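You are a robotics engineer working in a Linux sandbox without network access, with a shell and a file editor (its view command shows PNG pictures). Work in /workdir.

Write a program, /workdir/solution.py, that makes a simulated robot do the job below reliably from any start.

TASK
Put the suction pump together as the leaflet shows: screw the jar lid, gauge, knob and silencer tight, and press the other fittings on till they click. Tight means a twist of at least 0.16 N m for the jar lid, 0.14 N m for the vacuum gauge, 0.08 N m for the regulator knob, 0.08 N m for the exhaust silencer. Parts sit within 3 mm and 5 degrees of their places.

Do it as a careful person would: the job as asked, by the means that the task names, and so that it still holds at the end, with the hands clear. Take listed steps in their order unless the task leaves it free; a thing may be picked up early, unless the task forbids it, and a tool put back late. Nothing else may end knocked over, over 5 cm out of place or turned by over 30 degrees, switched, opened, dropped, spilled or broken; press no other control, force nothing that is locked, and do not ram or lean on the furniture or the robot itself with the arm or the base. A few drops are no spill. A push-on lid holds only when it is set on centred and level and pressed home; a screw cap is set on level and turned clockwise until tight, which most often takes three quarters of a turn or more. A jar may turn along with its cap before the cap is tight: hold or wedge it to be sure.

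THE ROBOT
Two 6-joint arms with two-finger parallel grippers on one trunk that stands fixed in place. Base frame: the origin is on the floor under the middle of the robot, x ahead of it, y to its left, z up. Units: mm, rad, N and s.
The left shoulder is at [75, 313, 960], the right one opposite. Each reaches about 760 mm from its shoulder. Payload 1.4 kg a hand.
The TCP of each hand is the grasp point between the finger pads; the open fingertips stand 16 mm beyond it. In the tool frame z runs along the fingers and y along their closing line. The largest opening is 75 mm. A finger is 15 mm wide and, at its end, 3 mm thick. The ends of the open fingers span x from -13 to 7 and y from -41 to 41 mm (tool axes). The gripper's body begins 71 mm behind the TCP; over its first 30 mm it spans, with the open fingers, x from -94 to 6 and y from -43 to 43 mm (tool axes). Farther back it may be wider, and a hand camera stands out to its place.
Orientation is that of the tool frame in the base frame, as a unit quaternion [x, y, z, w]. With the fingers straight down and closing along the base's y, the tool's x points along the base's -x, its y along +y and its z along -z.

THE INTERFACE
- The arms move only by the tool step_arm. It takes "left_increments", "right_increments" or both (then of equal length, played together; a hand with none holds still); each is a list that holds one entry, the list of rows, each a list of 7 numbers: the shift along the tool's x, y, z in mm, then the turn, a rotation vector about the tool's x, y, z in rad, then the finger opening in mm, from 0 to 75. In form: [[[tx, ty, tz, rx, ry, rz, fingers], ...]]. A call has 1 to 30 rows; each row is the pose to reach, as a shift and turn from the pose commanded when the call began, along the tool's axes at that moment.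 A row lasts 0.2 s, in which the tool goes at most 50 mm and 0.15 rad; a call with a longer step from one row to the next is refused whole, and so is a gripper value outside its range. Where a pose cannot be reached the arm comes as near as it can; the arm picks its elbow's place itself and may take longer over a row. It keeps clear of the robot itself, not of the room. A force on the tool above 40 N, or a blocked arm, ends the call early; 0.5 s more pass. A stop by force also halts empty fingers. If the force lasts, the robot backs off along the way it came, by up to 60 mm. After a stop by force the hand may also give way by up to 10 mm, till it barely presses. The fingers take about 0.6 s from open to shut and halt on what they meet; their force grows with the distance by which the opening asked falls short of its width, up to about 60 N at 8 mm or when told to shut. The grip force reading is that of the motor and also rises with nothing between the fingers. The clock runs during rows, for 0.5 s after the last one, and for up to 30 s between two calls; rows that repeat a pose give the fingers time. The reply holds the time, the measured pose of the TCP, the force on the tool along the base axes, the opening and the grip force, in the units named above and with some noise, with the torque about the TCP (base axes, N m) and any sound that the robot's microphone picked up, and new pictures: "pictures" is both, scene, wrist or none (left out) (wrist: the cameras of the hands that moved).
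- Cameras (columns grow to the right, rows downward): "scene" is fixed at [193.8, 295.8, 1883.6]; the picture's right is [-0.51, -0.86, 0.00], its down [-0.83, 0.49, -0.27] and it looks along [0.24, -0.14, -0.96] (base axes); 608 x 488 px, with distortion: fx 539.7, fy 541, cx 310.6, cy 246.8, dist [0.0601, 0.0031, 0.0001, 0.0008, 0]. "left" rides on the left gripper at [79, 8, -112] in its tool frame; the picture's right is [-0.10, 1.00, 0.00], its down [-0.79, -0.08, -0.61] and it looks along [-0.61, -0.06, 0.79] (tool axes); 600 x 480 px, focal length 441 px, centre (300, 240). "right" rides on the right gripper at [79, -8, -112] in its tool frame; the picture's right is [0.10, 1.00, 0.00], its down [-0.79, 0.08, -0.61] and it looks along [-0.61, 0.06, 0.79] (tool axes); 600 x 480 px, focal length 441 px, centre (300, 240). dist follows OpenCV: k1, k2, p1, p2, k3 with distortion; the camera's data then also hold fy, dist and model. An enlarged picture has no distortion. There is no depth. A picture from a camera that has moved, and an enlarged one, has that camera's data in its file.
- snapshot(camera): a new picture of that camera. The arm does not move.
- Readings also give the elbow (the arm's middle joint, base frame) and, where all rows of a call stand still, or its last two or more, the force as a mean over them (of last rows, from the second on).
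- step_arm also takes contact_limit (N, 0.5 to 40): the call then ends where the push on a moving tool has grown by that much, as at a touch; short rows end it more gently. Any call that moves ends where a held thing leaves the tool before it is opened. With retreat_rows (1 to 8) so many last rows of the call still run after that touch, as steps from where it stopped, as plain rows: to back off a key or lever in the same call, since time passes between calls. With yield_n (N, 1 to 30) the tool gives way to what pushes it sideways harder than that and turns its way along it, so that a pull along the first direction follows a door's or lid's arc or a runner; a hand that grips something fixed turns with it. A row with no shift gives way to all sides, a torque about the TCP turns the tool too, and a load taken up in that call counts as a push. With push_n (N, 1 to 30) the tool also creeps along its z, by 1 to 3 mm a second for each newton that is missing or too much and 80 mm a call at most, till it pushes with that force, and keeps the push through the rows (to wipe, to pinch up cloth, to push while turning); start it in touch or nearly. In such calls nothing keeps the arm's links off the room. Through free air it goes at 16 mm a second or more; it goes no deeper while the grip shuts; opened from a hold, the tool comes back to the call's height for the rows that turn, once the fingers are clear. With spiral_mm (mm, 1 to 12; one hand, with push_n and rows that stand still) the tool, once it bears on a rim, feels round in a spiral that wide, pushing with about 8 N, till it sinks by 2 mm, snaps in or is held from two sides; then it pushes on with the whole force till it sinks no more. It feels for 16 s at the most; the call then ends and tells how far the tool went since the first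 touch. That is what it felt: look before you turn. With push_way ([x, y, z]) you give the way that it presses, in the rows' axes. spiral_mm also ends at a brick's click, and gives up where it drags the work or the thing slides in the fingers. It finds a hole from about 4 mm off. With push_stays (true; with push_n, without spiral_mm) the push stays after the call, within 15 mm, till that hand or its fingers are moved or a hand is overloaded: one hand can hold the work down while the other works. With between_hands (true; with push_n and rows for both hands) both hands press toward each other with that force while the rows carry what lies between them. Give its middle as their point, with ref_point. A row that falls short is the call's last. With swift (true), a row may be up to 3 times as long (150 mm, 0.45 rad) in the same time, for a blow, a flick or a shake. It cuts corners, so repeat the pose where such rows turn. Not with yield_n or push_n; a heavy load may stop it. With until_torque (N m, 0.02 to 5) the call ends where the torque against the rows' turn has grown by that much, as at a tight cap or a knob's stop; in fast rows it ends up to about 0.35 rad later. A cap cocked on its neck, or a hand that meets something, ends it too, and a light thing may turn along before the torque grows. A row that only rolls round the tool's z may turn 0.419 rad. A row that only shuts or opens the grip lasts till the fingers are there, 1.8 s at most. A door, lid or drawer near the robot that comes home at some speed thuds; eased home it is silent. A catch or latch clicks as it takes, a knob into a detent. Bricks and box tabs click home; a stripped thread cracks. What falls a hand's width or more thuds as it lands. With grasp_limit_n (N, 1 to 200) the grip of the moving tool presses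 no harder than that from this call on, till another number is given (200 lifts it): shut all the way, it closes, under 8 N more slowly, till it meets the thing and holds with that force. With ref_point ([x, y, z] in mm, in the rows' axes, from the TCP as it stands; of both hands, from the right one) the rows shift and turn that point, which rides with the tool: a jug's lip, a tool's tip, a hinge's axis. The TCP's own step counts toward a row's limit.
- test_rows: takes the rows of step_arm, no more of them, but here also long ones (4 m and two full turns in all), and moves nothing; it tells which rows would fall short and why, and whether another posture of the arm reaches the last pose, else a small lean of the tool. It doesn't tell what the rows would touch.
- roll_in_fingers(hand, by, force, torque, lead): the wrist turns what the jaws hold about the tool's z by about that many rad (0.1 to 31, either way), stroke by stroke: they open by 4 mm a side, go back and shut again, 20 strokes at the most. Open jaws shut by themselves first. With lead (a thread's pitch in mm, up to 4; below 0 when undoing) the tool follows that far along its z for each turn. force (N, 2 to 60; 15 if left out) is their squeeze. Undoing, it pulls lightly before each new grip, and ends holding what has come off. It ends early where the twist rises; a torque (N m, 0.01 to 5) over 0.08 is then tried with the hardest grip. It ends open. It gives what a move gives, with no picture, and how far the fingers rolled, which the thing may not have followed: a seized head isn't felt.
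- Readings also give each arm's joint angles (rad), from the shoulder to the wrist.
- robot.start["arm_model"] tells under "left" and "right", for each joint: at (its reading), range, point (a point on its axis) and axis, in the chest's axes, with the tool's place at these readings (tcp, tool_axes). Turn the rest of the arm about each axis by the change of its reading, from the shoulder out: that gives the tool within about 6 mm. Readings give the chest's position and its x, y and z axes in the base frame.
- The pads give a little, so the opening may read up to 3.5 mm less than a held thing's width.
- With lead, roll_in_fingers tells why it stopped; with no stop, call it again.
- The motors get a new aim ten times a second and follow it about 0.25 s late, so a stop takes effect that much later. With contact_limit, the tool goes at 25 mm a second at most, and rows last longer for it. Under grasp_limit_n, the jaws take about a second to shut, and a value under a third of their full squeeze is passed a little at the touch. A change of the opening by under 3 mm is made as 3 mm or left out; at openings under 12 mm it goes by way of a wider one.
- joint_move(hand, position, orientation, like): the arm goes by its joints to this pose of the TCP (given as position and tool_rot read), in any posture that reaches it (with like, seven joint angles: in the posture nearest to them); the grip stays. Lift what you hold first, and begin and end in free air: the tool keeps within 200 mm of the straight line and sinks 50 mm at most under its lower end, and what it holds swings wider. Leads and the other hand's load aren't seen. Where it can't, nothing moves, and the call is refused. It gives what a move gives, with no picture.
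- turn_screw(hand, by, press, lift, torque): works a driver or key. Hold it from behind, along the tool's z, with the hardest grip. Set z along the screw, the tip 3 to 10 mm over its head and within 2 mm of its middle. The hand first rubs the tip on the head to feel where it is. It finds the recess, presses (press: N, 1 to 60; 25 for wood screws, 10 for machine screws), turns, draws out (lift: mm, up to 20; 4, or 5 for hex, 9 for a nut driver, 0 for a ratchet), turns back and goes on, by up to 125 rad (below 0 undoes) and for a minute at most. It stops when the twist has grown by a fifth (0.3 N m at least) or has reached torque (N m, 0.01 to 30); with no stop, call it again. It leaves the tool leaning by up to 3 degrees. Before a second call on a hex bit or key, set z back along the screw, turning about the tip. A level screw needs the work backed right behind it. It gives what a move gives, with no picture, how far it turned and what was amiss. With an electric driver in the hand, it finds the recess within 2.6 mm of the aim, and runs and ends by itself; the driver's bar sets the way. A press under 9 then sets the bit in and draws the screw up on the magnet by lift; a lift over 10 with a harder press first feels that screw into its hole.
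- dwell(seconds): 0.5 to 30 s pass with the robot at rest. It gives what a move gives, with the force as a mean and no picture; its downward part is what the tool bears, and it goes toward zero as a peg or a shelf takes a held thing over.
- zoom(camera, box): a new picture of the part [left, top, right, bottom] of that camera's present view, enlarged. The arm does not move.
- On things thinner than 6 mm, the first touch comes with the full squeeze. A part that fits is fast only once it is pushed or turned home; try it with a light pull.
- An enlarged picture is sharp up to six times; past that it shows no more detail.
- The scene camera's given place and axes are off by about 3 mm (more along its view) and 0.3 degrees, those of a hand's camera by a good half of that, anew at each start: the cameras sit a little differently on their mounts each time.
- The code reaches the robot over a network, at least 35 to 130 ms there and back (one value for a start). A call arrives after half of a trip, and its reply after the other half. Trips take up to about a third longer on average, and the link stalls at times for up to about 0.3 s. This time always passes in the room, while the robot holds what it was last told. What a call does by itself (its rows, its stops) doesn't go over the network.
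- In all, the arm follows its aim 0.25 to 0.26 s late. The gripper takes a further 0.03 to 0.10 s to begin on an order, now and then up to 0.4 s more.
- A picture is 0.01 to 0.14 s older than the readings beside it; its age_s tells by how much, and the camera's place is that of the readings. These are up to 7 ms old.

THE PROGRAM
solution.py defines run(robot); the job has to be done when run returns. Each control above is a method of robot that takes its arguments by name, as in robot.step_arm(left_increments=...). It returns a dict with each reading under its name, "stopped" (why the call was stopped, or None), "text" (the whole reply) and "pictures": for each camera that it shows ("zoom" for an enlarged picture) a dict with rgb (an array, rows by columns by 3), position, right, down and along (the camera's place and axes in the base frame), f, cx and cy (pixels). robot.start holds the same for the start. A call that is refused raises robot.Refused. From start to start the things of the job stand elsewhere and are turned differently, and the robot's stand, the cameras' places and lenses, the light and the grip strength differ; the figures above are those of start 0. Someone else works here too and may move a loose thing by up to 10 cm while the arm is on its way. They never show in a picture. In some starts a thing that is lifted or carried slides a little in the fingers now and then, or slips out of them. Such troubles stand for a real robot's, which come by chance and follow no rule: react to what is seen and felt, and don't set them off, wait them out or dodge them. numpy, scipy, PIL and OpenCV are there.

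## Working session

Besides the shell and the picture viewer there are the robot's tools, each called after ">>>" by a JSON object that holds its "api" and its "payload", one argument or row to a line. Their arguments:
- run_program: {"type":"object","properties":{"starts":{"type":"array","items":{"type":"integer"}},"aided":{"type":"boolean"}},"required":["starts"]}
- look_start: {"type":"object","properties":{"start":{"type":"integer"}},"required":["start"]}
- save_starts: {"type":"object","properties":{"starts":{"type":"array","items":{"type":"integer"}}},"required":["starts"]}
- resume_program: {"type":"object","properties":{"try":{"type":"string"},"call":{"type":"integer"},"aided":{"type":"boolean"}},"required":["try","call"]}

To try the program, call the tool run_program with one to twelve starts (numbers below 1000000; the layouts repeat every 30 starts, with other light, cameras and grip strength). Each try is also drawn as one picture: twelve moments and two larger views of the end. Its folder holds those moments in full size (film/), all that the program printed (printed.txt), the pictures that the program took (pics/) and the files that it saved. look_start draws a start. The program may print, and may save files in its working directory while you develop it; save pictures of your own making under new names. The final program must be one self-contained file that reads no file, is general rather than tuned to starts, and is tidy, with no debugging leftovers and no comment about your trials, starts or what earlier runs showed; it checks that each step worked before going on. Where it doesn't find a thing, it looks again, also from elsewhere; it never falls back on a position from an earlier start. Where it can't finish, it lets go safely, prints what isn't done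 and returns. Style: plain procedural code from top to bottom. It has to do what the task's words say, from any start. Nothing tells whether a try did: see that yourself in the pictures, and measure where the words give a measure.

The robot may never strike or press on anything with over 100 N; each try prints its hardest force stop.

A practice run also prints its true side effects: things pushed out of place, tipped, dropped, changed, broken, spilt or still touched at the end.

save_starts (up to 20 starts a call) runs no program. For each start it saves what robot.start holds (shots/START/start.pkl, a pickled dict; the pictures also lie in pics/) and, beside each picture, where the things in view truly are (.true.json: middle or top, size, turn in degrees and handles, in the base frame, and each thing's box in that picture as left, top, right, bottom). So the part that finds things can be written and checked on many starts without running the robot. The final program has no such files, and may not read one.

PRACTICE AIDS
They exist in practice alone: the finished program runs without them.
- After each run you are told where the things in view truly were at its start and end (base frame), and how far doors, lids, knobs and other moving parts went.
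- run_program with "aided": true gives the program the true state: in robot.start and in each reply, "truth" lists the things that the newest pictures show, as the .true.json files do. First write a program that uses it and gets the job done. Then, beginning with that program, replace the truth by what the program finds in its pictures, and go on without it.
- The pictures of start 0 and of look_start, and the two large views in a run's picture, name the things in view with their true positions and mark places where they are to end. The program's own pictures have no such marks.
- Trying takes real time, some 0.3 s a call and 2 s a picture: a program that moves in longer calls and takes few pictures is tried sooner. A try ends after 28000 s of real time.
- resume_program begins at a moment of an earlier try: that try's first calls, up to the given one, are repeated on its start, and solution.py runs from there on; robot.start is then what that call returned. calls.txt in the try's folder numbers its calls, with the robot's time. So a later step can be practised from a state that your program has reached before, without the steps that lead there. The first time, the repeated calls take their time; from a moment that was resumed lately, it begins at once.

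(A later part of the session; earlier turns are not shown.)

```bash
cd /workdir && cat src/b2_colours.py | cut -c1-200 && cat src/c_vision.py
```

```text
# For each colour class, in logarithms: red over green, blue over green and brightness, then the spreads of these.
COLOURS = np.array([
    (-0.005, 0.000, 4.45, 0.008, 0.007, 0.28),  # bare
    (-0.310, 0.040, 4.15, 0.050, 0.012, 0.30),  # teal
    (0.030, -0.052, 4.50, 0.015, 0.014, 0.35),  # cream
    (-0.020, 0.030, 3.45, 0.025, 0.025, 0.30),  # dark
    (-0.390, 0.420, 3.85, 0.125, 0.075, 0.40),  # blue
    (0.240, -0.750, 4.05, 0.040, 0.170, 0.40),  # brass
    (0.023, 0.006, 4.65, 0.010, 0.008, 0.38),  # white
    (-0.055, 0.050, 4.00, 0.025, 0.011, 0.28),  # grey
    (-0.070, 0.058, 4.38, 0.035, 0.011, 0.17),  # glass
    (0.920, -0.080, 3.90, 0.160, 0.040, 0.30),  # red
    (0.570, -0.510, 4.10, 0.080, 0.080, 0.28),  # orange
    (0.170, -0.850, 4.13, 0.050, 0.220, 0.40),  # yellow
    (-0.570, -0.360, 3.80, 0.110, 0.075, 0.36),  # green
    (0.130, 0.400, 4.05, 0.065, 0.060, 0.28),  # purple
    (-0.180, 0.110, 4.42, 0.030, 0.018, 0.32),  # sky
    (0.300, -0.700, 4.00, 0.060, 0.170, 0.35),  # bronze
    (-0.020, 0.020, 4.30, 0.050, 0.030, 0.50),  # steel
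    (-0.010, 0.010, 3.40, 0.025, 0.020, 0.27),  # black
    (-0.120, 0.025, 3.65, 0.080, 0.022, 0.35),  # case
])

# ---------------------------------------------------------------- what is known about the scene

world = {}
arms = {}

# Each arm's calibration: its joints' offsets, play and sag, the camera's place on the hand, the arm's on the trunk.
OFFSET, PLAY, SAG, MOUNT, ROOT = (slice(6 * k, 6 * k + 6) for k in range(5))
CALIBRATION_SPREAD = np.array([0.006, 0.015, 0.02, 0.06, 0.04, 0.06] + [0.002] * 6 + [1e-6, 0.003, 0.004, 0.012, 0.012, 0.003]
                              + [2.5] * 3 + [0.003] * 3 + [12, 6, 4, 0.005, 0.012, 1e-6])
JOINT_SPREAD = np.array([0.003, 0.002, 0.002, 0.003, 0.003, 0.004])


def root_error(hand):
    root = pose(None, shoulder(hand))
    return nudged(root, arms[hand]["calibration"][ROOT]) @ inverse(root)


def mount(hand):
    return nudged(CAMERA_MOUNT[hand], arms[hand]["calibration"][MOUNT])


def weight_levers(hand, q):
    """The lever of the gripper's weight about each joint, in metres."""
    T, hinges, axes = chain(hand, q)
    return -np.cross(axes, hinges[5] + 60 * T[:3, 2] - hinges)[:, 2] / 1000


def joint_error(state):
    """True less read joint angles, for an arm as it stands or as it stood for a picture."""
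    calibration = arms[state["hand"]]["calibration"]
    return calibration[OFFSET] + calibration[PLAY] * state["lag"] + calibration[SAG] * state["levers"] + state["error"]


def tool_pose(state):
    return root_error(state["hand"]) @ forward(state["hand"], state["q"] + joint_error(state))


def camera_pose(state):
    return tool_pose(state) @ mount(state["hand"])


def put(name, T, parent=None):
    """Notes a thing's pose in the base frame, or in the frame of the hand or thing that carries it."""
    world["things"][name] = {"pose": T, "parent": parent}


def parent_of(name):
    return world["things"][name]["parent"] if name in world["things"] else None


def pose_of(name, view=None):
    if name is None:
        return np.eye(4)
    if name in HANDS:
        return tool_pose(view if view is not None and view["hand"] == name else arms[name])
    return pose_of(parent_of(name), view) @ world["things"][name]["pose"]


def middle_of(name):
    return apply(pose_of(name), SHAPES[name]["middle"])


def pass_to(name, parent):
    put(name, inverse(pose_of(parent)) @ pose_of(name), parent)


def floor_height(points):
    """The height of the table, tray floor or pump under each point."""
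    height = np.full(np.shape(points)[:-1], TABLE_Z)
    for name, k in (("jar tray", 0), ("jar tray", 3), ("fittings tray", 0), ("pump", 0), ("pump", 1)):
        if name in world["things"]:
            box = SHAPES[name]["bulk"][k]
            over = (np.abs(apply(inverse(pose_of(name)), points) - box[:3])[..., :2] < box[3:5]).all(-1)
            height = np.where(over, TABLE_Z + box[2] + box[5], height)
    return height


# ---------------------------------------------------------------- pictures and outlines


def colour_features(rgb):
    logs = np.log(rgb + 12)
    return np.stack([logs[..., 0] - logs[..., 1], logs[..., 2] - logs[..., 1], logs.mean(-1)], -1)


def likeness(features, colour, slack):
    """How well balanced pixel colours suit a colour class, from 0 to 1."""
    model = COLOURS[colour].astype(np.float32)
    return 1 / (1 + (((features - model[..., :3]) ** 2 / (model[..., 3:] ** 2 + slack ** 2)).sum(-1) / 9) ** 2)


def project(view, points):
    return points[..., :2] / np.maximum(points[..., 2:], 1) * view["f"] + view["c"]


def sample(layer, uv, outside=0):
    """Values of a picture-sized layer at the nearest pixels."""
    u, v = np.rint(uv[..., 0]).astype(int), np.rint(uv[..., 1]).astype(int)
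    rows, columns = layer.shape[:2]
    inside = (u >= 3) & (v >= 3) & (u < columns - 3) & (v < rows - 3)
    return np.where(inside, layer[np.clip(v, 0, rows - 1), np.clip(u, 0, columns - 1)], outside)


def make_view(hand, picture):
    arm = arms[hand]
    view = {key: np.copy(arm[key]) for key in ("q", "lag", "levers")}
    view.update(hand=hand, error=np.zeros(6), f=picture["f"], c=np.array([picture["cx"], picture["cy"]]) - 0.5,
                fingers=hand_shape(max(arm["opening"], 0)),
                image=cv2.GaussianBlur(picture["rgb"].astype(np.float32), (0, 0), 0.7) * arm["gain"])
    hidden = np.zeros(view["image"].shape[:2], np.uint8)
    for quad in project(view, apply(inverse(mount(hand)), view["fingers"]["quads"])):
        cv2.fillPoly(hidden, [np.rint(quad).astype(np.int32)], 1)
    view["clear"] = cv2.dilate(hidden, np.ones((9, 9), np.uint8)) == 0
    return view


def copies(views):
    """The views again, for a fit that is to leave their cameras' places as they are."""
    return [{**view, "error": view["error"].copy()} for view in views]


def balance_colours(hand, views):
    """Scales a camera's colours so that the lit table reads as a neutral 100."""
    grid = np.stack(np.meshgrid(np.arange(320, 720, 8), np.arange(-500, 600, 8), [TABLE_Z]), -1).reshape(-1, 3)
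    pixels = []
    for view in views:
        uv = project(view, apply(inverse(camera_pose(view)), grid))
        u, v = np.rint(uv[sample(view["clear"], uv, False)]).astype(int).T
        pixels.append(view["image"][v, u])
    pixels = np.concatenate(pixels)
    features = colour_features(pixels)
    kept = (np.abs(features[:, :2]).max(1) < 0.28) & (features[:, 2] > np.percentile(features[:, 2], 40))
    for reach in (0.1, 0.06, 0.04):
        kept &= np.linalg.norm(features[:, :2] - np.median(features[kept, :2], 0), axis=1) < reach
    gain = (100 / np.percentile(pixels[kept], 60, axis=0)).astype(np.float32)
    arms[hand]["gain"] = arms[hand]["gain"] * gain
    for view in views:
        view["image"] *= gain


def solids_in(view, without=()):
    """The known things as (shape, pose) in a view's camera frame."""
    to_camera = inverse(camera_pose(view))
    solids = [(SHAPES[name], to_camera @ pose_of(name, view)) for name in world["things"] if name not in without]
    other = OTHER[view["hand"]]
    return solids + ([(hand_shape(arms[other]["opening"]), to_camera @ pose_of(other))] if held_by(other) else [])


def cast(solids, rays):
    """Depth, colour class and surface normal of what each ray meets first; near ties go to the first solid."""
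    depth, colour, normal = np.full(len(rays), 1e9), np.full(len(rays), BARE), np.zeros((len(rays), 3))
    directions = unit(rays)
    for number, (solid, T) in enumerate(solids):
        near = np.flatnonzero(np.linalg.norm(np.cross(directions, apply(T, solid["middle"])), axis=1) < solid["radius"])
        if not len(near):
            continue
        quads, normals = apply(T, solid["quads"]), solid["normals"] @ T[:3, :3].T
        planes = (normals * quads[:, 0]).sum(1)
        for first, last in solid["groups"]:
            corners, chosen = quads[first:last].reshape(-1, 3), near
            if corners[:, 2].min() > 5:
                flat = corners[:, :2] / corners[:, 2:]
                chosen = near[((rays[near, :2] >= flat.min(0)) & (rays[near, :2] <= flat.max(0))).all(1)]
            if not len(chosen):
                continue
            faces = first + np.flatnonzero(planes[first:last] < 0)
            sides = np.cross(quads[faces], np.roll(quads[faces], -1, 1))
            within = rays[chosen] @ sides[:, 0].T <= 1e-9
            for k in (1, 2, 3):
                within &= rays[chosen] @ sides[:, k].T <= 1e-9
            ray, face = np.nonzero(within)
            ray, face = chosen[ray], faces[face]
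            reach = planes[face] / ((normals[face] * rays[ray]).sum(1) - 1e-12) + 2.5 * (number > 0)
            order = np.argsort(-reach)
            order = order[(reach[order] > 5) & (reach[order] < depth[ray[order]])]
            ray, face = ray[order], face[order]
            depth[ray], colour[ray], normal[ray] = reach[order], solid["colour"][face], normals[face]
    return depth, colour, normal


def outline(view, solid, T, others, spacing=3.0, masked=True):
    """Points on the visible edges of a shape at pose T in the camera frame, with the colours on their two sides."""
    facing = ((inverse(T)[:3, 3] - solid["quads"][:, 0]) * solid["normals"]).sum(1) > 0
    first, second = facing[solid["faces"]].T
    a, b = apply(T, solid["a"]), apply(T, solid["b"])
    edge = np.flatnonzero(((first != second) | (first & second & solid["sharp"])) & (a[:, 2] > 20) & (b[:, 2] > 20))
    along = project(view, b[edge]) - project(view, a[edge])
    spans = np.minimum(np.linalg.norm(along, axis=1), 1500) + 1e-9
    ends = np.cumsum(spans)
    marks = np.arange(spacing / 2, spans.sum() - 1e-6, spacing)
    k = np.searchsorted(ends, marks)
    edge, share = edge[k], 1 - (ends[k] - marks) / spans[k]
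    points = a[edge] + (b[edge] - a[edge]) * share[:, None]
    line = {"edge": edge, "share": share, "points": points, "uv": project(view, points),
            "out": unit(along[k, ::-1] * (-1, 1)) * np.where(first[edge], 1, -1)[:, None],
            "face": np.where(first[edge], solid["faces"][edge, 0], solid["faces"][edge, 1])}
    kept = sample(view["clear"] | (not masked), line["uv"], False)
    line = {key: value[kept] for key, value in line.items()}
    rays = line["points"] / line["points"][:, 2:]
    rays[:, :2] += line["out"] * 1e-5
    depth, line["outer"], normal = cast([(solid, T)] + others, rays)
    line["inner"] = solid["colour"][line["face"]]
    up = camera_pose(view)[2, :3]
    slope = np.where(depth < 1e9, normal @ up, 1) - solid["normals"][line["face"]] @ T[:3, :3].T @ up
    kept = (depth > line["points"][:, 2] - 0.5) & ((line["inner"] != line["outer"]) | (np.abs(slope) > 0.5))
    return {key: value[kept] for key, value in line.items()}


def edge_candidates(view, line, reach):
    """Offsets of picture edges across each outline point, weighted by contrast and by the colours beside them."""
    steps = np.arange(-reach - 3, reach + 4)
    profile = 0
    for aside in (-1.3, 0, 1.3):
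        uv = (line["uv"] + aside * line["out"][:, ::-1] * (1, -1))[:, None] + line["out"][:, None] * steps[:, None]
        profile = profile + cv2.remap(view["image"], uv.astype(np.float32), None, cv2.INTER_LINEAR,
                                      borderMode=cv2.BORDER_REPLICATE) / 3
    slope = np.linalg.norm(profile[:, 3:-1] - profile[:, 1:-3], axis=2)
    before, here, after = slope[:, :-2], slope[:, 1:-1], slope[:, 2:]
    peak = (here >= before) & (here > after)
    offsets = steps[3:-3] + np.where(peak, (before - after) / (2 * (before + after - 2 * here) - 1e-9), 0)
    contrast = here / (profile[:, 3:-3].mean(2) + 20)
    features = colour_features(profile)
    inner, outer = (likeness(features, line[side][:, None], 0.025) for side in ("inner", "outer"))
    suits = np.maximum(inner[:, :-6], inner[:, 1:-5]) * (0.3 + 0.7 * np.maximum(outer[:, 5:-1], outer[:, 6:]))
    return offsets, peak * suits * contrast ** 3 / (contrast ** 3 + 0.11 ** 3)


# ---------------------------------------------------------------- fitting shapes to pictures

RESTING = (100, 100, 0.3, 0.004, 0.004, 1.0)
LEANING = (10, 10, 2, 0.04, 0.04, 0.3)
STANDING = (30, 30, 0.05, 0.0002, 0.0002, 0.1)
SETTLED = (2.0, 2.0, 0.05, 0.0002, 0.0002, 0.015)
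FIXED = (0.01, 0.01, 0.01, 0.0001, 0.0001, 0.0001)
WIDEST = (40, 24, 15, 9, 5, 3, 1.6, 1)
WIDE, MEDIUM, NARROW = WIDEST[1:], WIDEST[3:], WIDEST[5:]


def leverage(points, pulls, axes, origin):
    """How the edge offsets change with a shift along given axes and a turn about them at an origin."""
    return np.c_[pulls @ axes, np.cross(points - origin, pulls) @ axes]


def sensitivities(view, name, line, calibrate):
    """For each unknown that moves this outline in this view, how it does so."""
    hand, camera, inside = view["hand"], camera_pose(view), line["points"]
    pulls = np.c_[line["out"], -(line["out"] * inside[:, :2]).sum(1) / inside[:, 2]] * view["f"] / inside[:, 2:]
    points, pulls = apply(camera, inside), pulls @ camera[:3, :3].T
    effects = {}
    while name in world["things"]:
        effects[name] = leverage(points, pulls, pose_of(parent_of(name), view)[:3, :3],
                                 apply(pose_of(name, view), SHAPES[name]["middle"]))
        name = parent_of(name)
    _, hinges, axes = chain(hand, view["q"] + joint_error(view))
    joints = -(np.cross(points[:, None] - apply(root_error(hand), hinges), pulls[:, None]) * axes).sum(2) * (name != hand)
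    effects[id(view["error"])] = joints
    if calibrate:
        effects[hand] = np.c_[joints, joints * view["lag"], joints * view["levers"],
                              -leverage(points, pulls, tool_pose(view)[:3, :3], camera[:3, 3]),
                              -leverage(points, pulls, np.eye(3), shoulder(hand)) * (name != hand)]
    return effects


def fit(views, spreads, blurs=MEDIUM, calibrate=False, steady=False):
    """Moves the named things, each within its spread, and the cameras until outlines and pictures agree.

    Returns for each thing the share of its outline that the pictures bear out, and the number of points in view.
    """
    if not views:
        return {name: (0, 0) for name in spreads}
    priors = {**spreads, **{id(view["error"]): JOINT_SPREAD / (8 if steady else 1) for view in views}}
    values = {**{name: np.zeros(6) for name in spreads}, **{id(view["error"]): view["error"] for view in views}}
    if calibrate:
        priors.update({hand: CALIBRATION_SPREAD for hand in HANDS})
        values.update({hand: arms[hand]["calibration"] for hand in HANDS})
    ends = np.cumsum([len(spread) for spread in priors.values()])
    slots = {key: np.arange(end - len(priors[key]), end) for key, end in zip(priors, ends)}
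    stiffness = 1 / np.concatenate(list(priors.values())) ** 2
    begun = {name: world["things"][name]["pose"] @ pose(None, SHAPES[name]["middle"]) for name in spreads}
    origin = np.concatenate([values[key] for key in priors]) * steady
    support = {}
    for blur in blurs:
        blocks = []
        for view in views:
            to_camera = inverse(camera_pose(view))
            lines = {name: outline(view, SHAPES[name], to_camera @ pose_of(name, view), solids_in(view, [name]),
                                   3 if name in PARTS else 5 + blur / 2) for name in spreads}
            if calibrate:
                line = outline(view, view["fingers"], inverse(mount(view["hand"])), [], 8, masked=False)
                tips = (apply(mount(view["hand"]), line["points"])[:, 2] > -30) & (line["outer"] != BLACK)
                lines[view["hand"]] = {key: value[tips] for key, value in line.items()}
            for name, line in lines.items():
                if len(line["uv"]) > 3:
                    effects = {key: effect for key, effect in sensitivities(view, name, line, calibrate).items() if key in slots}
                    blocks.append((name, np.concatenate([slots[key] for key in effects]), np.hstack(list(effects.values())),
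                                   *edge_candidates(view, line, int(2.2 * blur + 2))))
        present, step = np.concatenate([values[key] for key in priors]) - origin, np.zeros(ends[-1])
        for _ in range(5):
            normal, right = np.diag(stiffness), -stiffness * present
            support = {name: [np.zeros(0)] for name in priors}
            for name, slot, effect, offsets, weights in blocks:
                pull = weights * np.exp(-0.5 * ((offsets - (effect @ step[slot])[:, None]) / blur) ** 2)
                total = pull.sum(1) + 1e-9
                trust = total / (total + 0.2) / (1 + 0.5 * blur ** 2)
                normal[np.ix_(slot, slot)] += effect.T @ (effect * trust[:, None])
                right[slot] += effect.T @ (trust * (pull * offsets).sum(1) / total)
                support[name].append(pull.max(1))
            step = np.linalg.solve(normal, right)
        for key, slot in slots.items():
            values[key] += step[slot]
        for name, T in begun.items():
            moved = nudged(T, values[name])
            if name in PARTS and not KINDS[name]["period"]:
                moved[:3, :3] = T[:3, :3] if name == "ball" else swing(T[:3, 2], moved[:3, 2]) @ T[:3, :3]
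            world["things"][name]["pose"] = moved @ pose(None, -SHAPES[name]["middle"])
    support = {name: np.concatenate(support[name]) for name in spreads}
    return {name: (borne.sum() / (len(borne) + 3), len(borne)) for name, borne in support.items()}


# ---------------------------------------------------------------- searching for things


def unclaimed(view, without):
    """The pixels that neither the fingers nor known things cover."""
    mask = view["clear"].astype(np.uint8)
    for solid, T in solids_in(view, without):
        for first, last in solid["groups"]:
            corners = apply(T, solid["quads"][first:last, 0])
            if corners[:, 2].min() > 20:
                cv2.fillConvexPoly(mask, cv2.convexHull(np.rint(project(view, corners)).astype(np.int32)), 0)
    return mask


def evidence(view, name):
    """For each colour of a thing, a picture that is positive where it shows, negative where not and 0 where hidden."""
    features = colour_features(cv2.GaussianBlur(view["image"], (0, 0), 1.2))
    open_to_view = unclaimed(view, TRAYS + (name,))
    ground = {colour: likeness(features, colour, 0.004) for colour in (BARE, TEAL)}
    layers = {}
    for colour in set(SHAPES[name]["colour"]):
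        own = likeness(features, colour, 0.004)
        rival = sum(value for other, value in ground.items() if other != colour)
        layers[colour] = (own / (own + rival + 0.2) - 0.42) * open_to_view
    return layers


def work_area(points, border):
    """Whether points lie among the trays and the pump, or within a border beside or behind them."""
    corners = np.concatenate([apply(pose_of(name), SHAPES[name]["corners"]) for name in LANDMARKS])[:, :2]
    ways = circle(1, 48)[:, :2]
    limits = (corners @ ways.T).max(0) + border * np.clip(1.2 + ways[:, 0], 0, 1)
    inside = (points[..., :2] @ ways.T < limits).all(-1)
    if "leaflet" in world["things"]:
        local = apply(inverse(pose_of("leaflet")), points)
        inside &= (np.abs(local[..., 0]) > 215) | (local[..., 1] < -100)
    return inside


def resting_pose(name, R, place):
    """A thing's pose when it lies turned by R with its middle over a place."""
    solid = SHAPES[name]
    height = floor_height(np.r_[place[:2], 0]) - (solid["corners"] @ R[2]).min() if name in PARTS else TABLE_Z
    return pose(R, np.r_[place[:2] - (R @ solid["middle"])[:2], height])


def telling_colour(name, R):
    """The first of a thing's telling colours that shows from above when it is turned by R."""
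    solid = SHAPES[name]
    return max(KINDS[name]["colours"], key=lambda colour: (solid["normals"][solid["colour"] == colour] @ R[2]).max() > 0.3)


def coverage(view, layers, name, T, shifts):
    """For each shift of a thing from pose T, how much more its colours show within its outline than around it."""
    solid, to_camera = SHAPES[name], inverse(camera_pose(view))
    middle = apply(to_camera @ T, solid["middle"])
    span = np.linspace(-1.1, 1.1, 19) * solid["radius"] / middle[2]
    rays = np.stack(np.meshgrid(span, span, [0]), -1).reshape(-1, 3) + middle / middle[2]
    depth, colour, _ = cast([(solid, to_camera @ T)], rays)
    around = colour == BARE
    uv = project(view, rays * np.where(around, middle[2], depth)[:, None] + (shifts @ to_camera[:3, :3].T)[:, None])
    within = sum(sample(layer, uv[:, colour == c]).sum(1) for c, layer in layers.items())
    return within - 0.5 * (~around).sum() * sample(layers[telling_colour(name, T[:3, :3])], uv[:, around][:, ::3]).mean(1)


def best_views(views, point, count):
    """The nearest views in which a point is not behind the fingers."""
    seen = [(view, apply(inverse(camera_pose(view)), point)) for view in views]
    seen = [(view, inside) for view, inside in seen if inside[2] > 50 and sample(view["clear"], project(view, inside), False)]
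    return [view for view, inside in sorted(seen, key=lambda item: length(item[1]))[:count]]


def guesses(name, views):
    """Likely poses of a thing, best first, from where its colours lie in the views."""
    solid, kind = SHAPES[name], KINDS[name]
    layers = {id(view): evidence(view, name) for view in views}
    cells = np.stack(np.meshgrid(np.arange(130, 900, 5.0), np.arange(-620, 760, 5.0), [0]), -1)[:, :, 0]
    floor, allowed = (floor_height(cells), work_area(cells, 130)) if name in PARTS else (TABLE_Z, 1)
    span = np.linspace(-1, 1, 13) * (6 + 0.4 * solid["radius"])
    shifts = np.stack(np.meshgrid(span, span, [0]), -1).reshape(-1, 3)
    found = []
    for R in kind["rests"]:
        colour = telling_colour(name, R)
        core = R @ solid["quads"][solid["colour"] == colour].mean((0, 1))
        cells[..., 2] = floor + core[2] - (solid["corners"] @ R[2]).min()
        votes = [sample(layers[id(view)][colour], project(view, apply(inverse(camera_pose(view)), cells))) for view in views]
        votes = (np.sum(votes, 0) - 0.4) / (np.count_nonzero(votes, 0) + 1)
        spot, around = (cv2.GaussianBlur(np.maximum(votes + 0.25, 0) ** 2, (0, 0), solid["radius"] / k) for k in (14, 5))
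        votes = (spot - 0.7 * around) * allowed
        period = 2 * np.pi if R[2, 2] < 0.999 else kind["period"]
        yaws = np.linspace(0, period, int(period * min(solid["radius"], 70) / 12) + 1, endpoint=False)
        for _ in range(5 if colour == WHITE else 3):
            if votes.max() < 0.002:
                break
            peak = cells.reshape(-1, 3)[votes.argmax()].copy()
            votes[(np.linalg.norm((cells - peak)[..., :2], axis=2) < solid["radius"] + 10) | (votes < votes.max() / 8)] = 0
            near = best_views(views, peak, 4 if name in PARTS else 12)
            trials = [resting_pose(name, rot_z(yaw) @ R, peak - rot_z(yaw) @ (core - R @ solid["middle"])) for yaw in yaws]
            scores = np.array([sum((coverage(view, layers[id(view)], name, T, shifts) for view in near), np.zeros(len(shifts)))
                               for T in trials]) / (len(near) + 1)
            best = scores.max(1)
            tops = np.flatnonzero((best >= np.roll(best, 1)) & (best >= np.roll(best, -1)) & (best > 0))
            found += [(best[k], shifted(trials[k], shifts[scores[k].argmax()])) for k in tops[np.argsort(-best[tops])[:2]]]
    return [T for score, T in sorted(found, key=lambda item: -item[0]) if score > 0.25 * max(score for score, _ in found)]


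def best_of(name, poses, views, spread, blurs):
    """Fits a thing from each of several poses and keeps the best result. Returns how well that fits."""
    parent, results = parent_of(name), []
    for T in poses:
        put(name, inverse(pose_of(parent)) @ T, parent)
        share = fit(copies(views), {name: spread}, blurs, steady=True)[name][0]
        results.append((share, world["things"][name]["pose"]))
    share, T = max(results, key=lambda result: result[0])
    put(name, T, parent)
    return share


def locate(name, views):
    """Fits a loose part from about the right pose; it leans only if that fits better. Returns how well it fits."""
    views = copies(best_views(views, middle_of(name), 4))
    share, count = fit(views, {name: RESTING}, steady=True)[name]
    resting = pose_of(name)
    leaning = fit(views, {name: LEANING}, NARROW, steady=True)[name][0] if len(views) > 1 and share > 0.15 else 0
    if leaning < share + (0 if name in ("pipe", "handle") else 0.12):
        put(name, resting)
    return max(share, leaning) * count / (count + 10)


def find(name, views):
    """Searches the views for a loose part and notes where it is. Returns whether it was found."""
    world["things"].pop(name, None)
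    results = []
    for T in guesses(name, views)[:12]:
        put(name, T)
        share = locate(name, views)
        if clearance(np.c_[[middle_of(name)], 0], TRAYS + (name,)) > 7:
            results.append((share, pose_of(name)))
        del world["things"][name]
        if len(results) > 2 and max(share for share, _ in results) > KINDS[name]["proof"] + 0.15:
            break
    share, T = max(results, key=lambda item: item[0], default=(0, None))
    if share > KINDS[name]["proof"]:
        put(name, T)
    return name in world["things"]
```

```bash
cd /workdir && cat src/d_motion.py src/e_survey.py
```

```text
# ---------------------------------------------------------------- reach and clearance

TRUNK = np.array([block(165, 435, 790, 890), drum(145, 0, 880), drum(60, 880, 1900), drum(65, 880, 990, 60, 300),
                  drum(65, 880, 990, 60, -300)])


class Setback(Exception):
    """A step didn't go as planned."""


def true_joints(hand):
    return arms[hand]["q"] + joint_error(arms[hand])


def joints_at(hand, T):
    """The true joint angles for a tool pose or a stack of them."""
    return joints_for(hand, inverse(root_error(hand)) @ T)


def joint_room(hand, q):
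    """How far true joint angles stay from the limits and from a stretched elbow; negative if out of reach."""
    read = q - arms[hand]["calibration"][OFFSET]
    return np.nan_to_num(np.minimum(read - JOINT_LOW - (0, 0, 0.35, 0, 0, 0), JOINT_HIGH - read).min(-1) - 0.03, nan=-1)


def finger_balls():
    """Balls (x, y, z, radius) that fill the finger on the +y side when the hand is shut."""
    sections, balls = np.array(FINGER), []
    for z in (14.5, 11, 7, 2, -4, -11, -19, -28, -38, -49, -58):
        front, back, inner, outer = (np.interp(z, sections[:, 0], sections[:, k]) for k in (1, 2, 3, 4))
        r = max((outer - inner) / 2 + 0.3, 1.5)
        count = int((front - back - 2 * r) / (4 + r)) + 2
        balls += [(x, inner + r, z, r) for x in np.linspace(back + r - 2, front - r, count)]
    return np.array(balls)


FINGER_BALLS = finger_balls()
BODY_BALLS = np.array([(x, y, -79, 14) for x in np.linspace(-88, -5, 5) for y in np.linspace(-32, 32, 4)]
                      + [(-44, 0, z, 34) for z in (-112, -140, -166)] + [(x, 0, -118, 16) for x in (0, 22, 44, 62)]
                      + [(86, y, -121, 21) for y in (-7, 7)], float)


def hand_balls(opening):
    finger = FINGER_BALLS + (0, opening / 2, 0, 0)
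    return np.vstack([finger, finger * (1, -1, 1, 1), BODY_BALLS])


def part_balls(name, T):
    """Points on the skin of a part at pose T, as balls of no size."""
    solid = SHAPES[name]
    skin = np.vstack([solid["a"] + (solid["b"] - solid["a"]) * share for share in np.linspace(0, 1, 10)])
    skin = skin[np.unique(np.rint(skin / max(5, solid["radius"] / 6)), axis=0, return_index=True)[1]]
    return np.c_[apply(T, skin), np.zeros(len(skin))]


def carried(T, balls):
    points = apply(T, balls[:, :3])
    return np.concatenate([points, np.broadcast_to(balls[:, 3:], points.shape[:-1] + (1,))], -1)


def arm_balls(hand, q, at_tool):
    """Balls that fill an arm and the given balls at its tool, for true joint angles or a stack of them."""
    T, hinges, axes = chain(hand, q)
    centres = [hinges[..., k, :] + (hinges[..., k + 1, :] - hinges[..., k, :]) * share
               for k, shares in ((1, (0.5, 0.75, 1)), (2, (0.2, 0.4, 0.6, 0.8, 1))) for share in shares]
    centres += [hinges[..., 4, :] + axes[..., 4, :] * side for side in (-45, 45)]
    links = apply(root_error(hand), np.stack(centres, -2))
    links = np.concatenate([links, np.full(links.shape[:-1] + (1,), 45.0)], -1)
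    return np.concatenate([links, carried(root_error(hand) @ T, at_tool)], -2)


def bulk_distance(bulk, points):
    beyond = np.abs(points[..., None, :] - bulk[:, :3]) - bulk[:, 3:6]
    x, y, z = beyond[..., 0] + bulk[:, 6], beyond[..., 1] + bulk[:, 6], beyond[..., 2]
    flat = np.hypot(np.maximum(x, 0), np.maximum(y, 0)) + np.minimum(np.maximum(x, y), 0) - bulk[:, 6]
    return (np.hypot(np.maximum(flat, 0), np.maximum(z, 0)) + np.minimum(np.maximum(flat, z), 0)).min(-1)


def gap_to(balls, name, T, most=60.0):
    """The least distance of each set of balls from a thing at pose T, or most if that is less."""
    solid = SHAPES[name]
    local = apply(inverse(T), balls[..., :3])
    near = (np.abs(local - solid["middle"]) < solid["corners"].max(0) - solid["middle"] + most + balls[..., 3:]).all(-1)
    gaps = np.full(near.shape, float(most))
    gaps[near] = bulk_distance(solid["bulk"], local[near]) - balls[near][:, 3]
    return np.minimum(gaps.min(-1), most)


def clearance(balls, without=(), most=60.0):
    """The least distance of each set of balls from the table and the things on it."""
    gaps = np.minimum((balls[..., 2] - balls[..., 3]).min(-1) - TABLE_Z, most)
    for name in world["things"]:
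        if name not in without and parent_of(name) not in HANDS:
            gaps = np.minimum(gaps, gap_to(balls, name, pose_of(name), most))
    return gaps


def trunk_gap(balls):
    """How far an arm's balls keep from the robot's trunk, from the forearm on."""
    return (bulk_distance(TRUNK, balls[..., 4::2, :3]) - balls[..., 4::2, 3]).min(-1)


def gap_between(balls, others):
    squares = (balls[..., :3] ** 2).sum(-1)[..., None] + (others[:, :3] ** 2).sum(-1) - 2 * balls[..., :3] @ others[:, :3].T
    return (np.sqrt(np.maximum(squares, 0)) - balls[..., 3:] - others[:, 3]).min((-1, -2))


def held_by(hand):
    return next((name for name in world["things"] if parent_of(name) == hand), None)


def lose(name):
    """Forgets a part that is no longer where it was, but for the place to look first."""
    world["lost"][name] = middle_of(name)
    del world["things"][name]


def laden_balls(hand):
    """The hand as it is, with what it holds."""
    name, balls = held_by(hand), hand_balls(arms[hand]["opening"])
    return np.vstack([balls, part_balls(name, world["things"][name]["pose"])]) if name else balls


def arm_clearance(hand, q):
    """Each posture's distance from things, from the trunk and from the other arm."""
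    balls = arm_balls(hand, q, laden_balls(hand))
    other = arm_balls(OTHER[hand], true_joints(OTHER[hand]), laden_balls(OTHER[hand])[::2])
    unseen = (balls[..., 2] - balls[..., 3]).min(-1) - world["unseen top"]
    return np.minimum.reduce([clearance(balls), gap_between(balls, other), trunk_gap(balls) + 15, unseen])


# ---------------------------------------------------------------- moving the arms

STIFFNESS = np.array([80.0, 80, 80, 10, 10, 10])
FRICTION = np.array([[-0.006, -0.028, -0.02, -0.014, -0.012, -0.011], [0.006, 0.021, 0.011, 0.014, 0.012, 0.011]])
DRAG = np.array([0.3, 0.3, 0.3, 0.75, 0.75, 0.75])
SWEEP = np.array([20, 20, 16, 9, 7, 5])
PARKED = np.array([-0.9, -0.15, 1.8, 1.4, np.pi / 2, 0.0])


def take_in(reply):
    for hand, arm in arms.items():
        q = np.delete(reply[hand + "_joint angles"], 2)
        levers = jacobian(hand, q)[:3]
        q += levers.T @ np.linalg.solve(levers @ levers.T + 4e4 * np.eye(3), reply[hand + "_position"] - forward(hand, q)[:3, 3])
        arm["lag"] = np.clip(arm["lag"] + (q - arm.get("q", q)) / 0.004, -1, 1)
        arm.update(q=q, levers=weight_levers(hand, q), opening=reply[hand + "_opening"],
                   force=np.array(reply.get(hand + "_mean force", reply[hand + "_wrist_force"])))
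    world["heard"] += " ".join(line for line in reply["text"].splitlines() if line.startswith("heard"))
    return reply


def rest_here(hand):
    """Makes the arm's present pose its commanded one."""
    arm = arms[hand]
    q = np.clip(arm["q"], JOINT_LOW + 0.01, JOINT_HIGH - 0.01)
    T = forward(hand, q)
    arm.update(command=q, push=np.zeros(3))
    try:
        take_in(world["robot"].joint_move(hand=hand, position=T[:3, 3].tolist(), like=np.insert(q, 2, 0).tolist(),
                                          orientation=Rotation.from_matrix(T[:3, :3]).as_quat().tolist()))
    except world["robot"].Refused as refusal:
        print(f"The {hand} arm keeps its last command: {refusal}")


def strides(hand, path):
    """The size of each step between joint vectors: the tool's shift in mm, or what its or a joint's turn is worth."""
    T = forward(hand, path)
    turns = rot_vector(T[1:, :3, :3] @ np.swapaxes(T[:-1, :3, :3], 1, 2))
    return np.maximum.reduce([np.linalg.norm(np.diff(T[:, :3, 3], axis=0), axis=1), 310 * np.linalg.norm(turns, axis=1),
                              200 * np.abs(np.diff(path, axis=0)).max(1)])


def drive(hand, commands, opening=None, **options):
    """Sends the motors through joint commands, one row each unless a step is too long; half-way the opening may change.

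    Returns whether a torque limit among the options ended the move.
    """
    arm = arms[hand]
    path = np.vstack([arm["command"], np.clip(commands, JOINT_LOW + (0, 0, 0.3, 0, 0, 0) + 0.005, JOINT_HIGH - 0.005)])
    counts = (strides(hand, path) / (115 if options.get("swift") else 45)).astype(int) + 1
    path = np.vstack([np.linspace(a, b, n + 1)[1:] for a, b, n in zip(path, path[1:], counts)])
    grips = np.full(len(path), float(arm["grip"]))
    if opening is not None:
        arm["grip"] = grips[len(path) // 2:] = opening
    for piece in np.array_split(np.arange(len(path)), (len(path) + 29) // 30):
        steps = inverse(forward(hand, arm["command"])) @ forward(hand, path[piece])
        rows = np.c_[steps[:, :3, 3], rot_vector(steps[:, :3, :3]), grips[piece]]
        reply = take_in(world["robot"].step_arm(**{hand + "_increments": [rows.tolist()]}, **options))
        arm["command"], stopped = path[piece[-1]], reply["stopped"]
        if stopped:
            for each in HANDS:
                rest_here(each)
            if "left the tool" in stopped and held_by(hand):
                lose(held_by(hand))
            if "torque" not in stopped:
                raise Setback(f"the {hand} arm was {stopped}")
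            return True
        if "out of reach" in reply["text"]:
            rest_here(hand)
    return False


def holding(hand, q, lead=0):
    """The command under which an arm at q keeps up its push and is about to turn each joint back (-1) or on (1)."""
    back, on = arms[hand]["friction"]
    load = jacobian(hand, q + joint_error(arms[hand]), PAD)[:3].T @ arms[hand]["push"] / 1000 / STIFFNESS
    return q + load + (on + back) / 2 + (on - back) / 2 * lead


def commands_along(hand, path, pace, rest):
    """Commands that follow true joint angles at pace mm a row, leading each joint by its friction and drag."""
    arm = arms[hand]
    if joint_room(hand, path).min() < -0.15:
        raise Setback(f"the way is out of the {hand} arm's reach")
    path = np.vstack([arm["q"], path - joint_error(arm)])
    path = np.vstack([path[0]] + [np.linspace(a, b, 7)[1:] for a, b in zip(path, path[1:])])
    clock = np.r_[0, np.cumsum(strides(hand, path) / pace + 1e-9)]
    speed = np.r_[0.5, np.ones(int(clock[-1])), 0.6, 0.2]
    times = np.r_[0, np.cumsum(speed)] / speed.sum() * clock[-1]
    path = np.stack([np.interp(times, clock, column) for column in path.T], 1)
    rates = np.gradient(np.vstack([path, path[-1]]), axis=0)
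    lead, commands = np.zeros(6), []
    for k in range(1, len(path)):
        lead = np.clip(lead + (path[k] - path[k - 1]) / 0.002, -1, 1)
        commands.append(holding(hand, path[k], lead) + DRAG * rates[k])
    arm["lead"] = lead
    return commands + [holding(hand, path[-1], lead)] * rest


def glide(hand, poses, pace=12.0, rest=1):
    """Moves the tool along straight lines through the poses."""
    path, here = [], tool_pose(arms[hand])
    for T in poses:
        step = difference(T, here)
        count = int(max(length(step[:3]) / 8, length(step[3:]) / 0.05)) + 1
        path += [nudged(here, step * (k + 1) / count) for k in range(count)]
        here = T
    drive(hand, commands_along(hand, joints_at(hand, np.array(path)), pace, rest))


def is_free(hand, a, b, ends):
    """Whether the way from one posture to another keeps 28 mm clear, or near a route's ends as clear as these are."""
    path = np.linspace(a, b, int(np.abs(b - a) @ SWEEP) + 3)
    for part in (path[1::5], path):
        places = forward(hand, part)[:, :3, 3]
        needed = np.minimum(28, np.min([gap - 2 + 0.2 * np.linalg.norm(places - end, axis=1) for end, gap in ends], 0))
        if (arm_clearance(hand, part) < needed).any():
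            return False
    return not held_by(hand) or places[:, 0].min() > min(260, *(end[0] - 10 for end, _ in ends))


def route(hand, goal):
    """Joint waypoints to a goal, from two trees of free ways that grow about the straight one until they meet."""
    start, random = true_joints(hand), world["random"]
    ends = [(forward(hand, q)[:3, 3], arm_clearance(hand, q)) for q in (start, goal)]
    if is_free(hand, start, goal, ends):
        return [goal]
    trees = [[[start]], [[goal]]]
    for attempt in range(1600):
        aside = random.normal(size=6) * (0.4, 0.4, 0.5, 0.6, 0.5, 0.4) - (0, 0.4, 0, 0, 0, 0)
        aim = np.clip(start + (goal - start) * random.uniform() + (0.1 + attempt / 700) * aside, JOINT_LOW + 0.12, JOINT_HIGH - 0.12)
        ways = [min(tree, key=lambda way: np.abs(way[-1] - aim) @ SWEEP) for tree in trees]
        grown, other = ways[attempt % 2], ways[1 - attempt % 2]
        via = grown[-1] + (aim - grown[-1]) * random.uniform(0.2, 1)
        if joint_room(hand, via) > 0 and is_free(hand, grown[-1], via, ends):
            trees[attempt % 2].append(grown + [via])
            if is_free(hand, via, other[-1], ends):
                return shortened(hand, ways[0] + [via] + ways[1][::-1], ends)
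    raise Setback(f"no free way for the {hand} arm")


def shortened(hand, way, ends):
    """The waypoints after the first that can't be left out."""
    if len(way) == 1:
        return []
    farthest = next(k for k in range(len(way) - 1, 0, -1) if k == 1 or is_free(hand, way[0], way[k], ends))
    return [way[farthest]] + shortened(hand, way[farthest:], ends)


def travel(hand, goal, opening=None, rest=2):
    """Brings an arm to true joint angles round what is in the way, and learns its friction from where it stops."""
    arm = arms[hand]
    arm["opening"] = max(arm["opening"], opening or 0)
    path = np.array(route(hand, goal))
    arm["error"] = np.zeros(6)
    drive(hand, commands_along(hand, path, 38, rest), opening)
    if np.abs(true_joints(hand) - goal).max() > 0.1:
        raise Setback(f"the {hand} arm didn't get where it was sent")
    surprise = np.clip(arm["command"] - arm["q"] - arm["friction"], -0.015, 0.015)
    arm["friction"] += 0.1 * rest * (arm["lead"] == [[-1], [1]]) * surprise


def set_grip(hand, opening, force=200):
    arms[hand]["grip"] = opening
    drive(hand, [arms[hand]["command"]], grasp_limit_n=force)


def snap(hand):
    return make_view(hand, world["robot"].snapshot(camera=hand)["pictures"][hand])


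def begin(robot):
    world.update(robot=robot, things={}, fitted=[], lost={}, change=None, heard="", random=np.random.default_rng(0))
    world["unseen top"] = TABLE_Z + 160
    for hand in HANDS:
        arms[hand] = {"hand": hand, "calibration": np.zeros(len(CALIBRATION_SPREAD)), "gain": np.ones(3, np.float32),
                      "error": np.zeros(6), "lag": np.zeros(6), "friction": FRICTION.copy(), "grip": 75}
    take_in(robot.start)
    for hand in HANDS:
        rest_here(hand)

# ---------------------------------------------------------------- looking round

# Places of the left hand (x, y, z; yaw, lean and side tilt in degrees) from which its camera scans the table.
SCAN = ((350, 340, 1040, -70, -10, 20), (350, 470, 1040, -50, -10, 20), (350, 530, 1040, -50, -20, 20),
        (500, 450, 1010, -50, -10, 20), (570, 280, 1000, -80, -10, 20), (350, 110, 1030, -100, -20, 20),
        (260, 120, 1000, -30, 0, 0), (330, 200, 1060, -15, 20, 0), (240, 150, 1000, -10, 0, 0), (370, 120, 1010, 30, 0, -10),
        (470, 130, 980, 20, 10, -10), (500, 430, 1010, 70, 10, -10), (340, 370, 1040, 110, -10, -10), (450, 450, 1010, 0, 15, 0))
SEARCH_ORDER = ("ball", "gasket", "lid", "knob", "wand", "silencer", "elbow", "pipe", "jar", "holster", "cage", "gauge", "filter",
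                "handle")


def scan(hand):
    """Pictures of the table from high up; the right arm mirrors the left one."""
    views = []
    for *place, yaw, lean, side in SCAN:
        R = rot_z(np.radians(yaw)) @ rot_y(-np.radians(lean)) @ rot_x(np.radians(side)) @ DOWN
        travel(hand, joints_for("left", pose(R, place)), 75)
        views.append(snap(hand))
    travel(hand, PARKED, rest=0)
    balance_colours(hand, views)
    return views


def calibrate_roughly(hand, views):
    """Sets the wrist's offsets so that the trays' colour falls on the same places in all of a hand's views."""
    cells = np.stack(np.meshgrid(np.arange(150, 750, 9), np.arange(-560, 720, 9), [TABLE_Z + 8]), -1).reshape(-1, 3)
    layers = [np.where(likeness(colour_features(view["image"]), TEAL, 0.02) > 0.5, 1, -1) * view["clear"] for view in views]

    def discord(offsets):
        arms[hand]["calibration"][3:6] = offsets
        votes = np.array([sample(layer, project(view, apply(inverse(camera_pose(view)), cells)))
                          for view, layer in zip(views, layers)])
        ayes, noes = (votes > 0).sum(0), (votes < 0).sum(0)
        return (ayes * noes).sum() / (ayes * (ayes + noes - 1) + 1e-3).sum() + offsets @ offsets

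    discord(minimize(discord, np.zeros(3), method="Nelder-Mead",
                     options={"initial_simplex": 0.06 * np.eye(4, 3) - 0.015, "xatol": 0.002, "fatol": 1}).x)


def find_leaflet(views):
    """Notes where the leaflet stands facing the robot, going by the fine detail of its print."""
    face = np.stack(np.meshgrid(np.linspace(-203, 203, 22), [0], np.linspace(8, 300, 9)), -1)[0]
    face = apply(pose(rot_x(-0.61), (0, -94, TABLE_Z)), face)
    xs, ys = np.arange(300, 1300, 10), np.arange(-600, 800, 10)
    cells, votes = np.stack(np.meshgrid(xs, ys, face[0, :, 2], indexing="ij"), -1), []
    for view in views:
        shade = np.log(view["image"].mean(2) + 12)
        printed = (np.abs(shade - cv2.GaussianBlur(shade, (0, 0), 2)) > 0.025) & (shade > 3.9)
        layer = np.minimum(2 * cv2.GaussianBlur(printed.astype(np.float32), (0, 0), 6), 1) - 0.5
        votes.append(sample(layer * unclaimed(view, ()), project(view, apply(inverse(camera_pose(view)), cells))))
    votes = (np.sum(votes, 0) - 0.2) / (np.count_nonzero(votes, 0) + 1)
    trials = []
    for yaw in np.radians(np.arange(-120, -59, 3)):
        steps = np.rint(face @ rot_z(yaw).T / 10).astype(int)
        scores = sum(np.roll(votes[..., k], -step[:2], (0, 1)) for column in steps for k, step in enumerate(column))
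        i, j = np.unravel_index(scores.argmax(), scores.shape)
        trials.append((scores.max(), pose(rot_z(yaw), (xs[i], ys[j], TABLE_Z))))
    score, T = max(trials, key=lambda trial: trial[0])
    if score > 0:
        put("leaflet", T)
        fit(copies(views), {"leaflet": STANDING}, WIDE, steady=True)


def find_pump(views):
    """Finds the pump and calibrates the arms on it. Returns whether the pictures bear that out."""
    rough = {hand: arms[hand]["calibration"].copy() for hand in HANDS}
    for T in guesses("pump", views)[:3]:
        put("pump", T)
        if fit(copies(views), {"pump": STANDING}, WIDEST, calibrate=True)["pump"][0] > KINDS["pump"]["proof"]:
            return True
        for hand in HANDS:
            arms[hand]["calibration"] = rough[hand].copy()
    return False


def find_landmarks(views):
    """Finds the pump and the trays, and calibrates the arms on them. Returns whether the pictures bear that out."""
    world["things"].clear()
    trays = guesses("jar tray", views) if find_pump(views) else []
    trays = trays[:1] + [T for T in trays if length(T[:3, 3] - trays[0][:3, 3]) > 250][:1]
    if len(trays) < 2:
        return False
    for name, T in zip(TRAYS, trays):
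        best_of(name, [T], views, STANDING, WIDEST[:5])
        best_of(name, [pose_of(name) @ pose(rot_z(yaw)) for yaw in (0, np.pi / 2)], views, STANDING, WIDEST[:5])
    support = fit(views, dict.fromkeys(LANDMARKS, STANDING), WIDE[1:], calibrate=True)
    tell_trays_apart(views)
    return all(support[name][0] > KINDS[name]["proof"] for name in LANDMARKS)


def tell_trays_apart(views):
    """Settles which tray is which, and which way round each lies, by where their sockets show."""
    places = [world["things"].pop(name)["pose"] for name in TRAYS]
    best = {}
    for k, T in enumerate(places):
        for name in TRAYS:
            trials = []
            for turned in (T, T @ pose(rot_z(np.pi))):
                put(name, turned)
                share, count = fit(copies(best_views(views, T[:3, 3], 8)), {name: FIXED}, (1,), steady=True)[name]
                trials.append(((share - 0.25) * count, turned))
            best[name, k] = max(trials, key=lambda trial: trial[0])
            del world["things"][name]
    order = max(((0, 1), (1, 0)), key=lambda order: sum(best[key][0] for key in zip(TRAYS, order)))
    for name, k in zip(TRAYS, order):
        put(name, best[name, k][1])


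def viewpoint(hand, point, distances, cost):
    """The cheapest free posture in which a hand's camera sees a point past the fingers, or None."""
    yaw, lean, side, distance = world["random"].uniform((-2, -0.5, -0.6, distances[0]), (2, 0.9, 0.6, distances[1]), (1500, 4)).T
    offset = point - shoulder(hand)
    R = rot_z(np.arctan2(offset[1], offset[0]) + yaw) @ rot_y(-lean) @ rot_x(side) @ DOWN
    sight = R @ (-0.4, 0, 0.917)
    q = joints_at(hand, pose(R, point - sight * distance[:, None] - R @ mount(hand)[:3, 3]))
    usable = np.flatnonzero((joint_room(hand, q) > 0.04) & (sight[:, 2] < -0.4))
    for k in usable[np.argsort(cost(q[usable], sight[usable]))][:80]:
        line = np.c_[point - sight[k] * np.arange(50, distance[k], 10)[:, None]]
        if arm_clearance(hand, q[k]) > 32 and clearance(np.c_[line, np.zeros(len(line))]) > 8:
            return q[k]
    return None


def look_from_elsewhere(hand, point, views, opening, nearest=200):
    """Adds a picture of a point, taken in a posture unlike those of the views so far."""
    earlier = np.array([view["q"] for view in views if view["hand"] == hand] + [PARKED])

    def cost(q, sight):
        return 0.3 * np.linalg.norm(q - arms[hand]["q"], axis=1) - np.linalg.norm((q[:, None] - earlier) * (1, 1, 1, 2, 1.5, 0.5), axis=2).min(1)

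    goal = viewpoint(hand, point, (nearest, 380), cost)
    if goal is not None:
        travel(hand, goal, opening)
        views.append(snap(hand))


def survey():
    """Calibrates the arms and finds the pump, the trays, the leaflet and the parts."""
    for hand in HANDS:
        travel(hand, PARKED, rest=0)
    views = []
    for hand in HANDS:
        own = scan(hand)
        calibrate_roughly(hand, own)
        views += own
    if not find_landmarks(views):
        raise Setback("the pump and the trays were not found")
    find_leaflet(views)
    found = [name for name in SEARCH_ORDER if find(name, views)]
    world["unseen top"] = TABLE_Z - 60
    for hand in HANDS:
        for opening in (50, 25, 0, 75):
            look_from_elsewhere(hand, middle_of("pump") + 45 * UP, views, opening)
        travel(hand, PARKED, rest=0)
    fit(views, {**dict.fromkeys(LANDMARKS, STANDING), **dict.fromkeys(found, RESTING)}, (6, 3, 1.6, 1, 1), calibrate=True)
    for name in SEARCH_ORDER:
        if name not in found:
            find(name, views)
    return views
```

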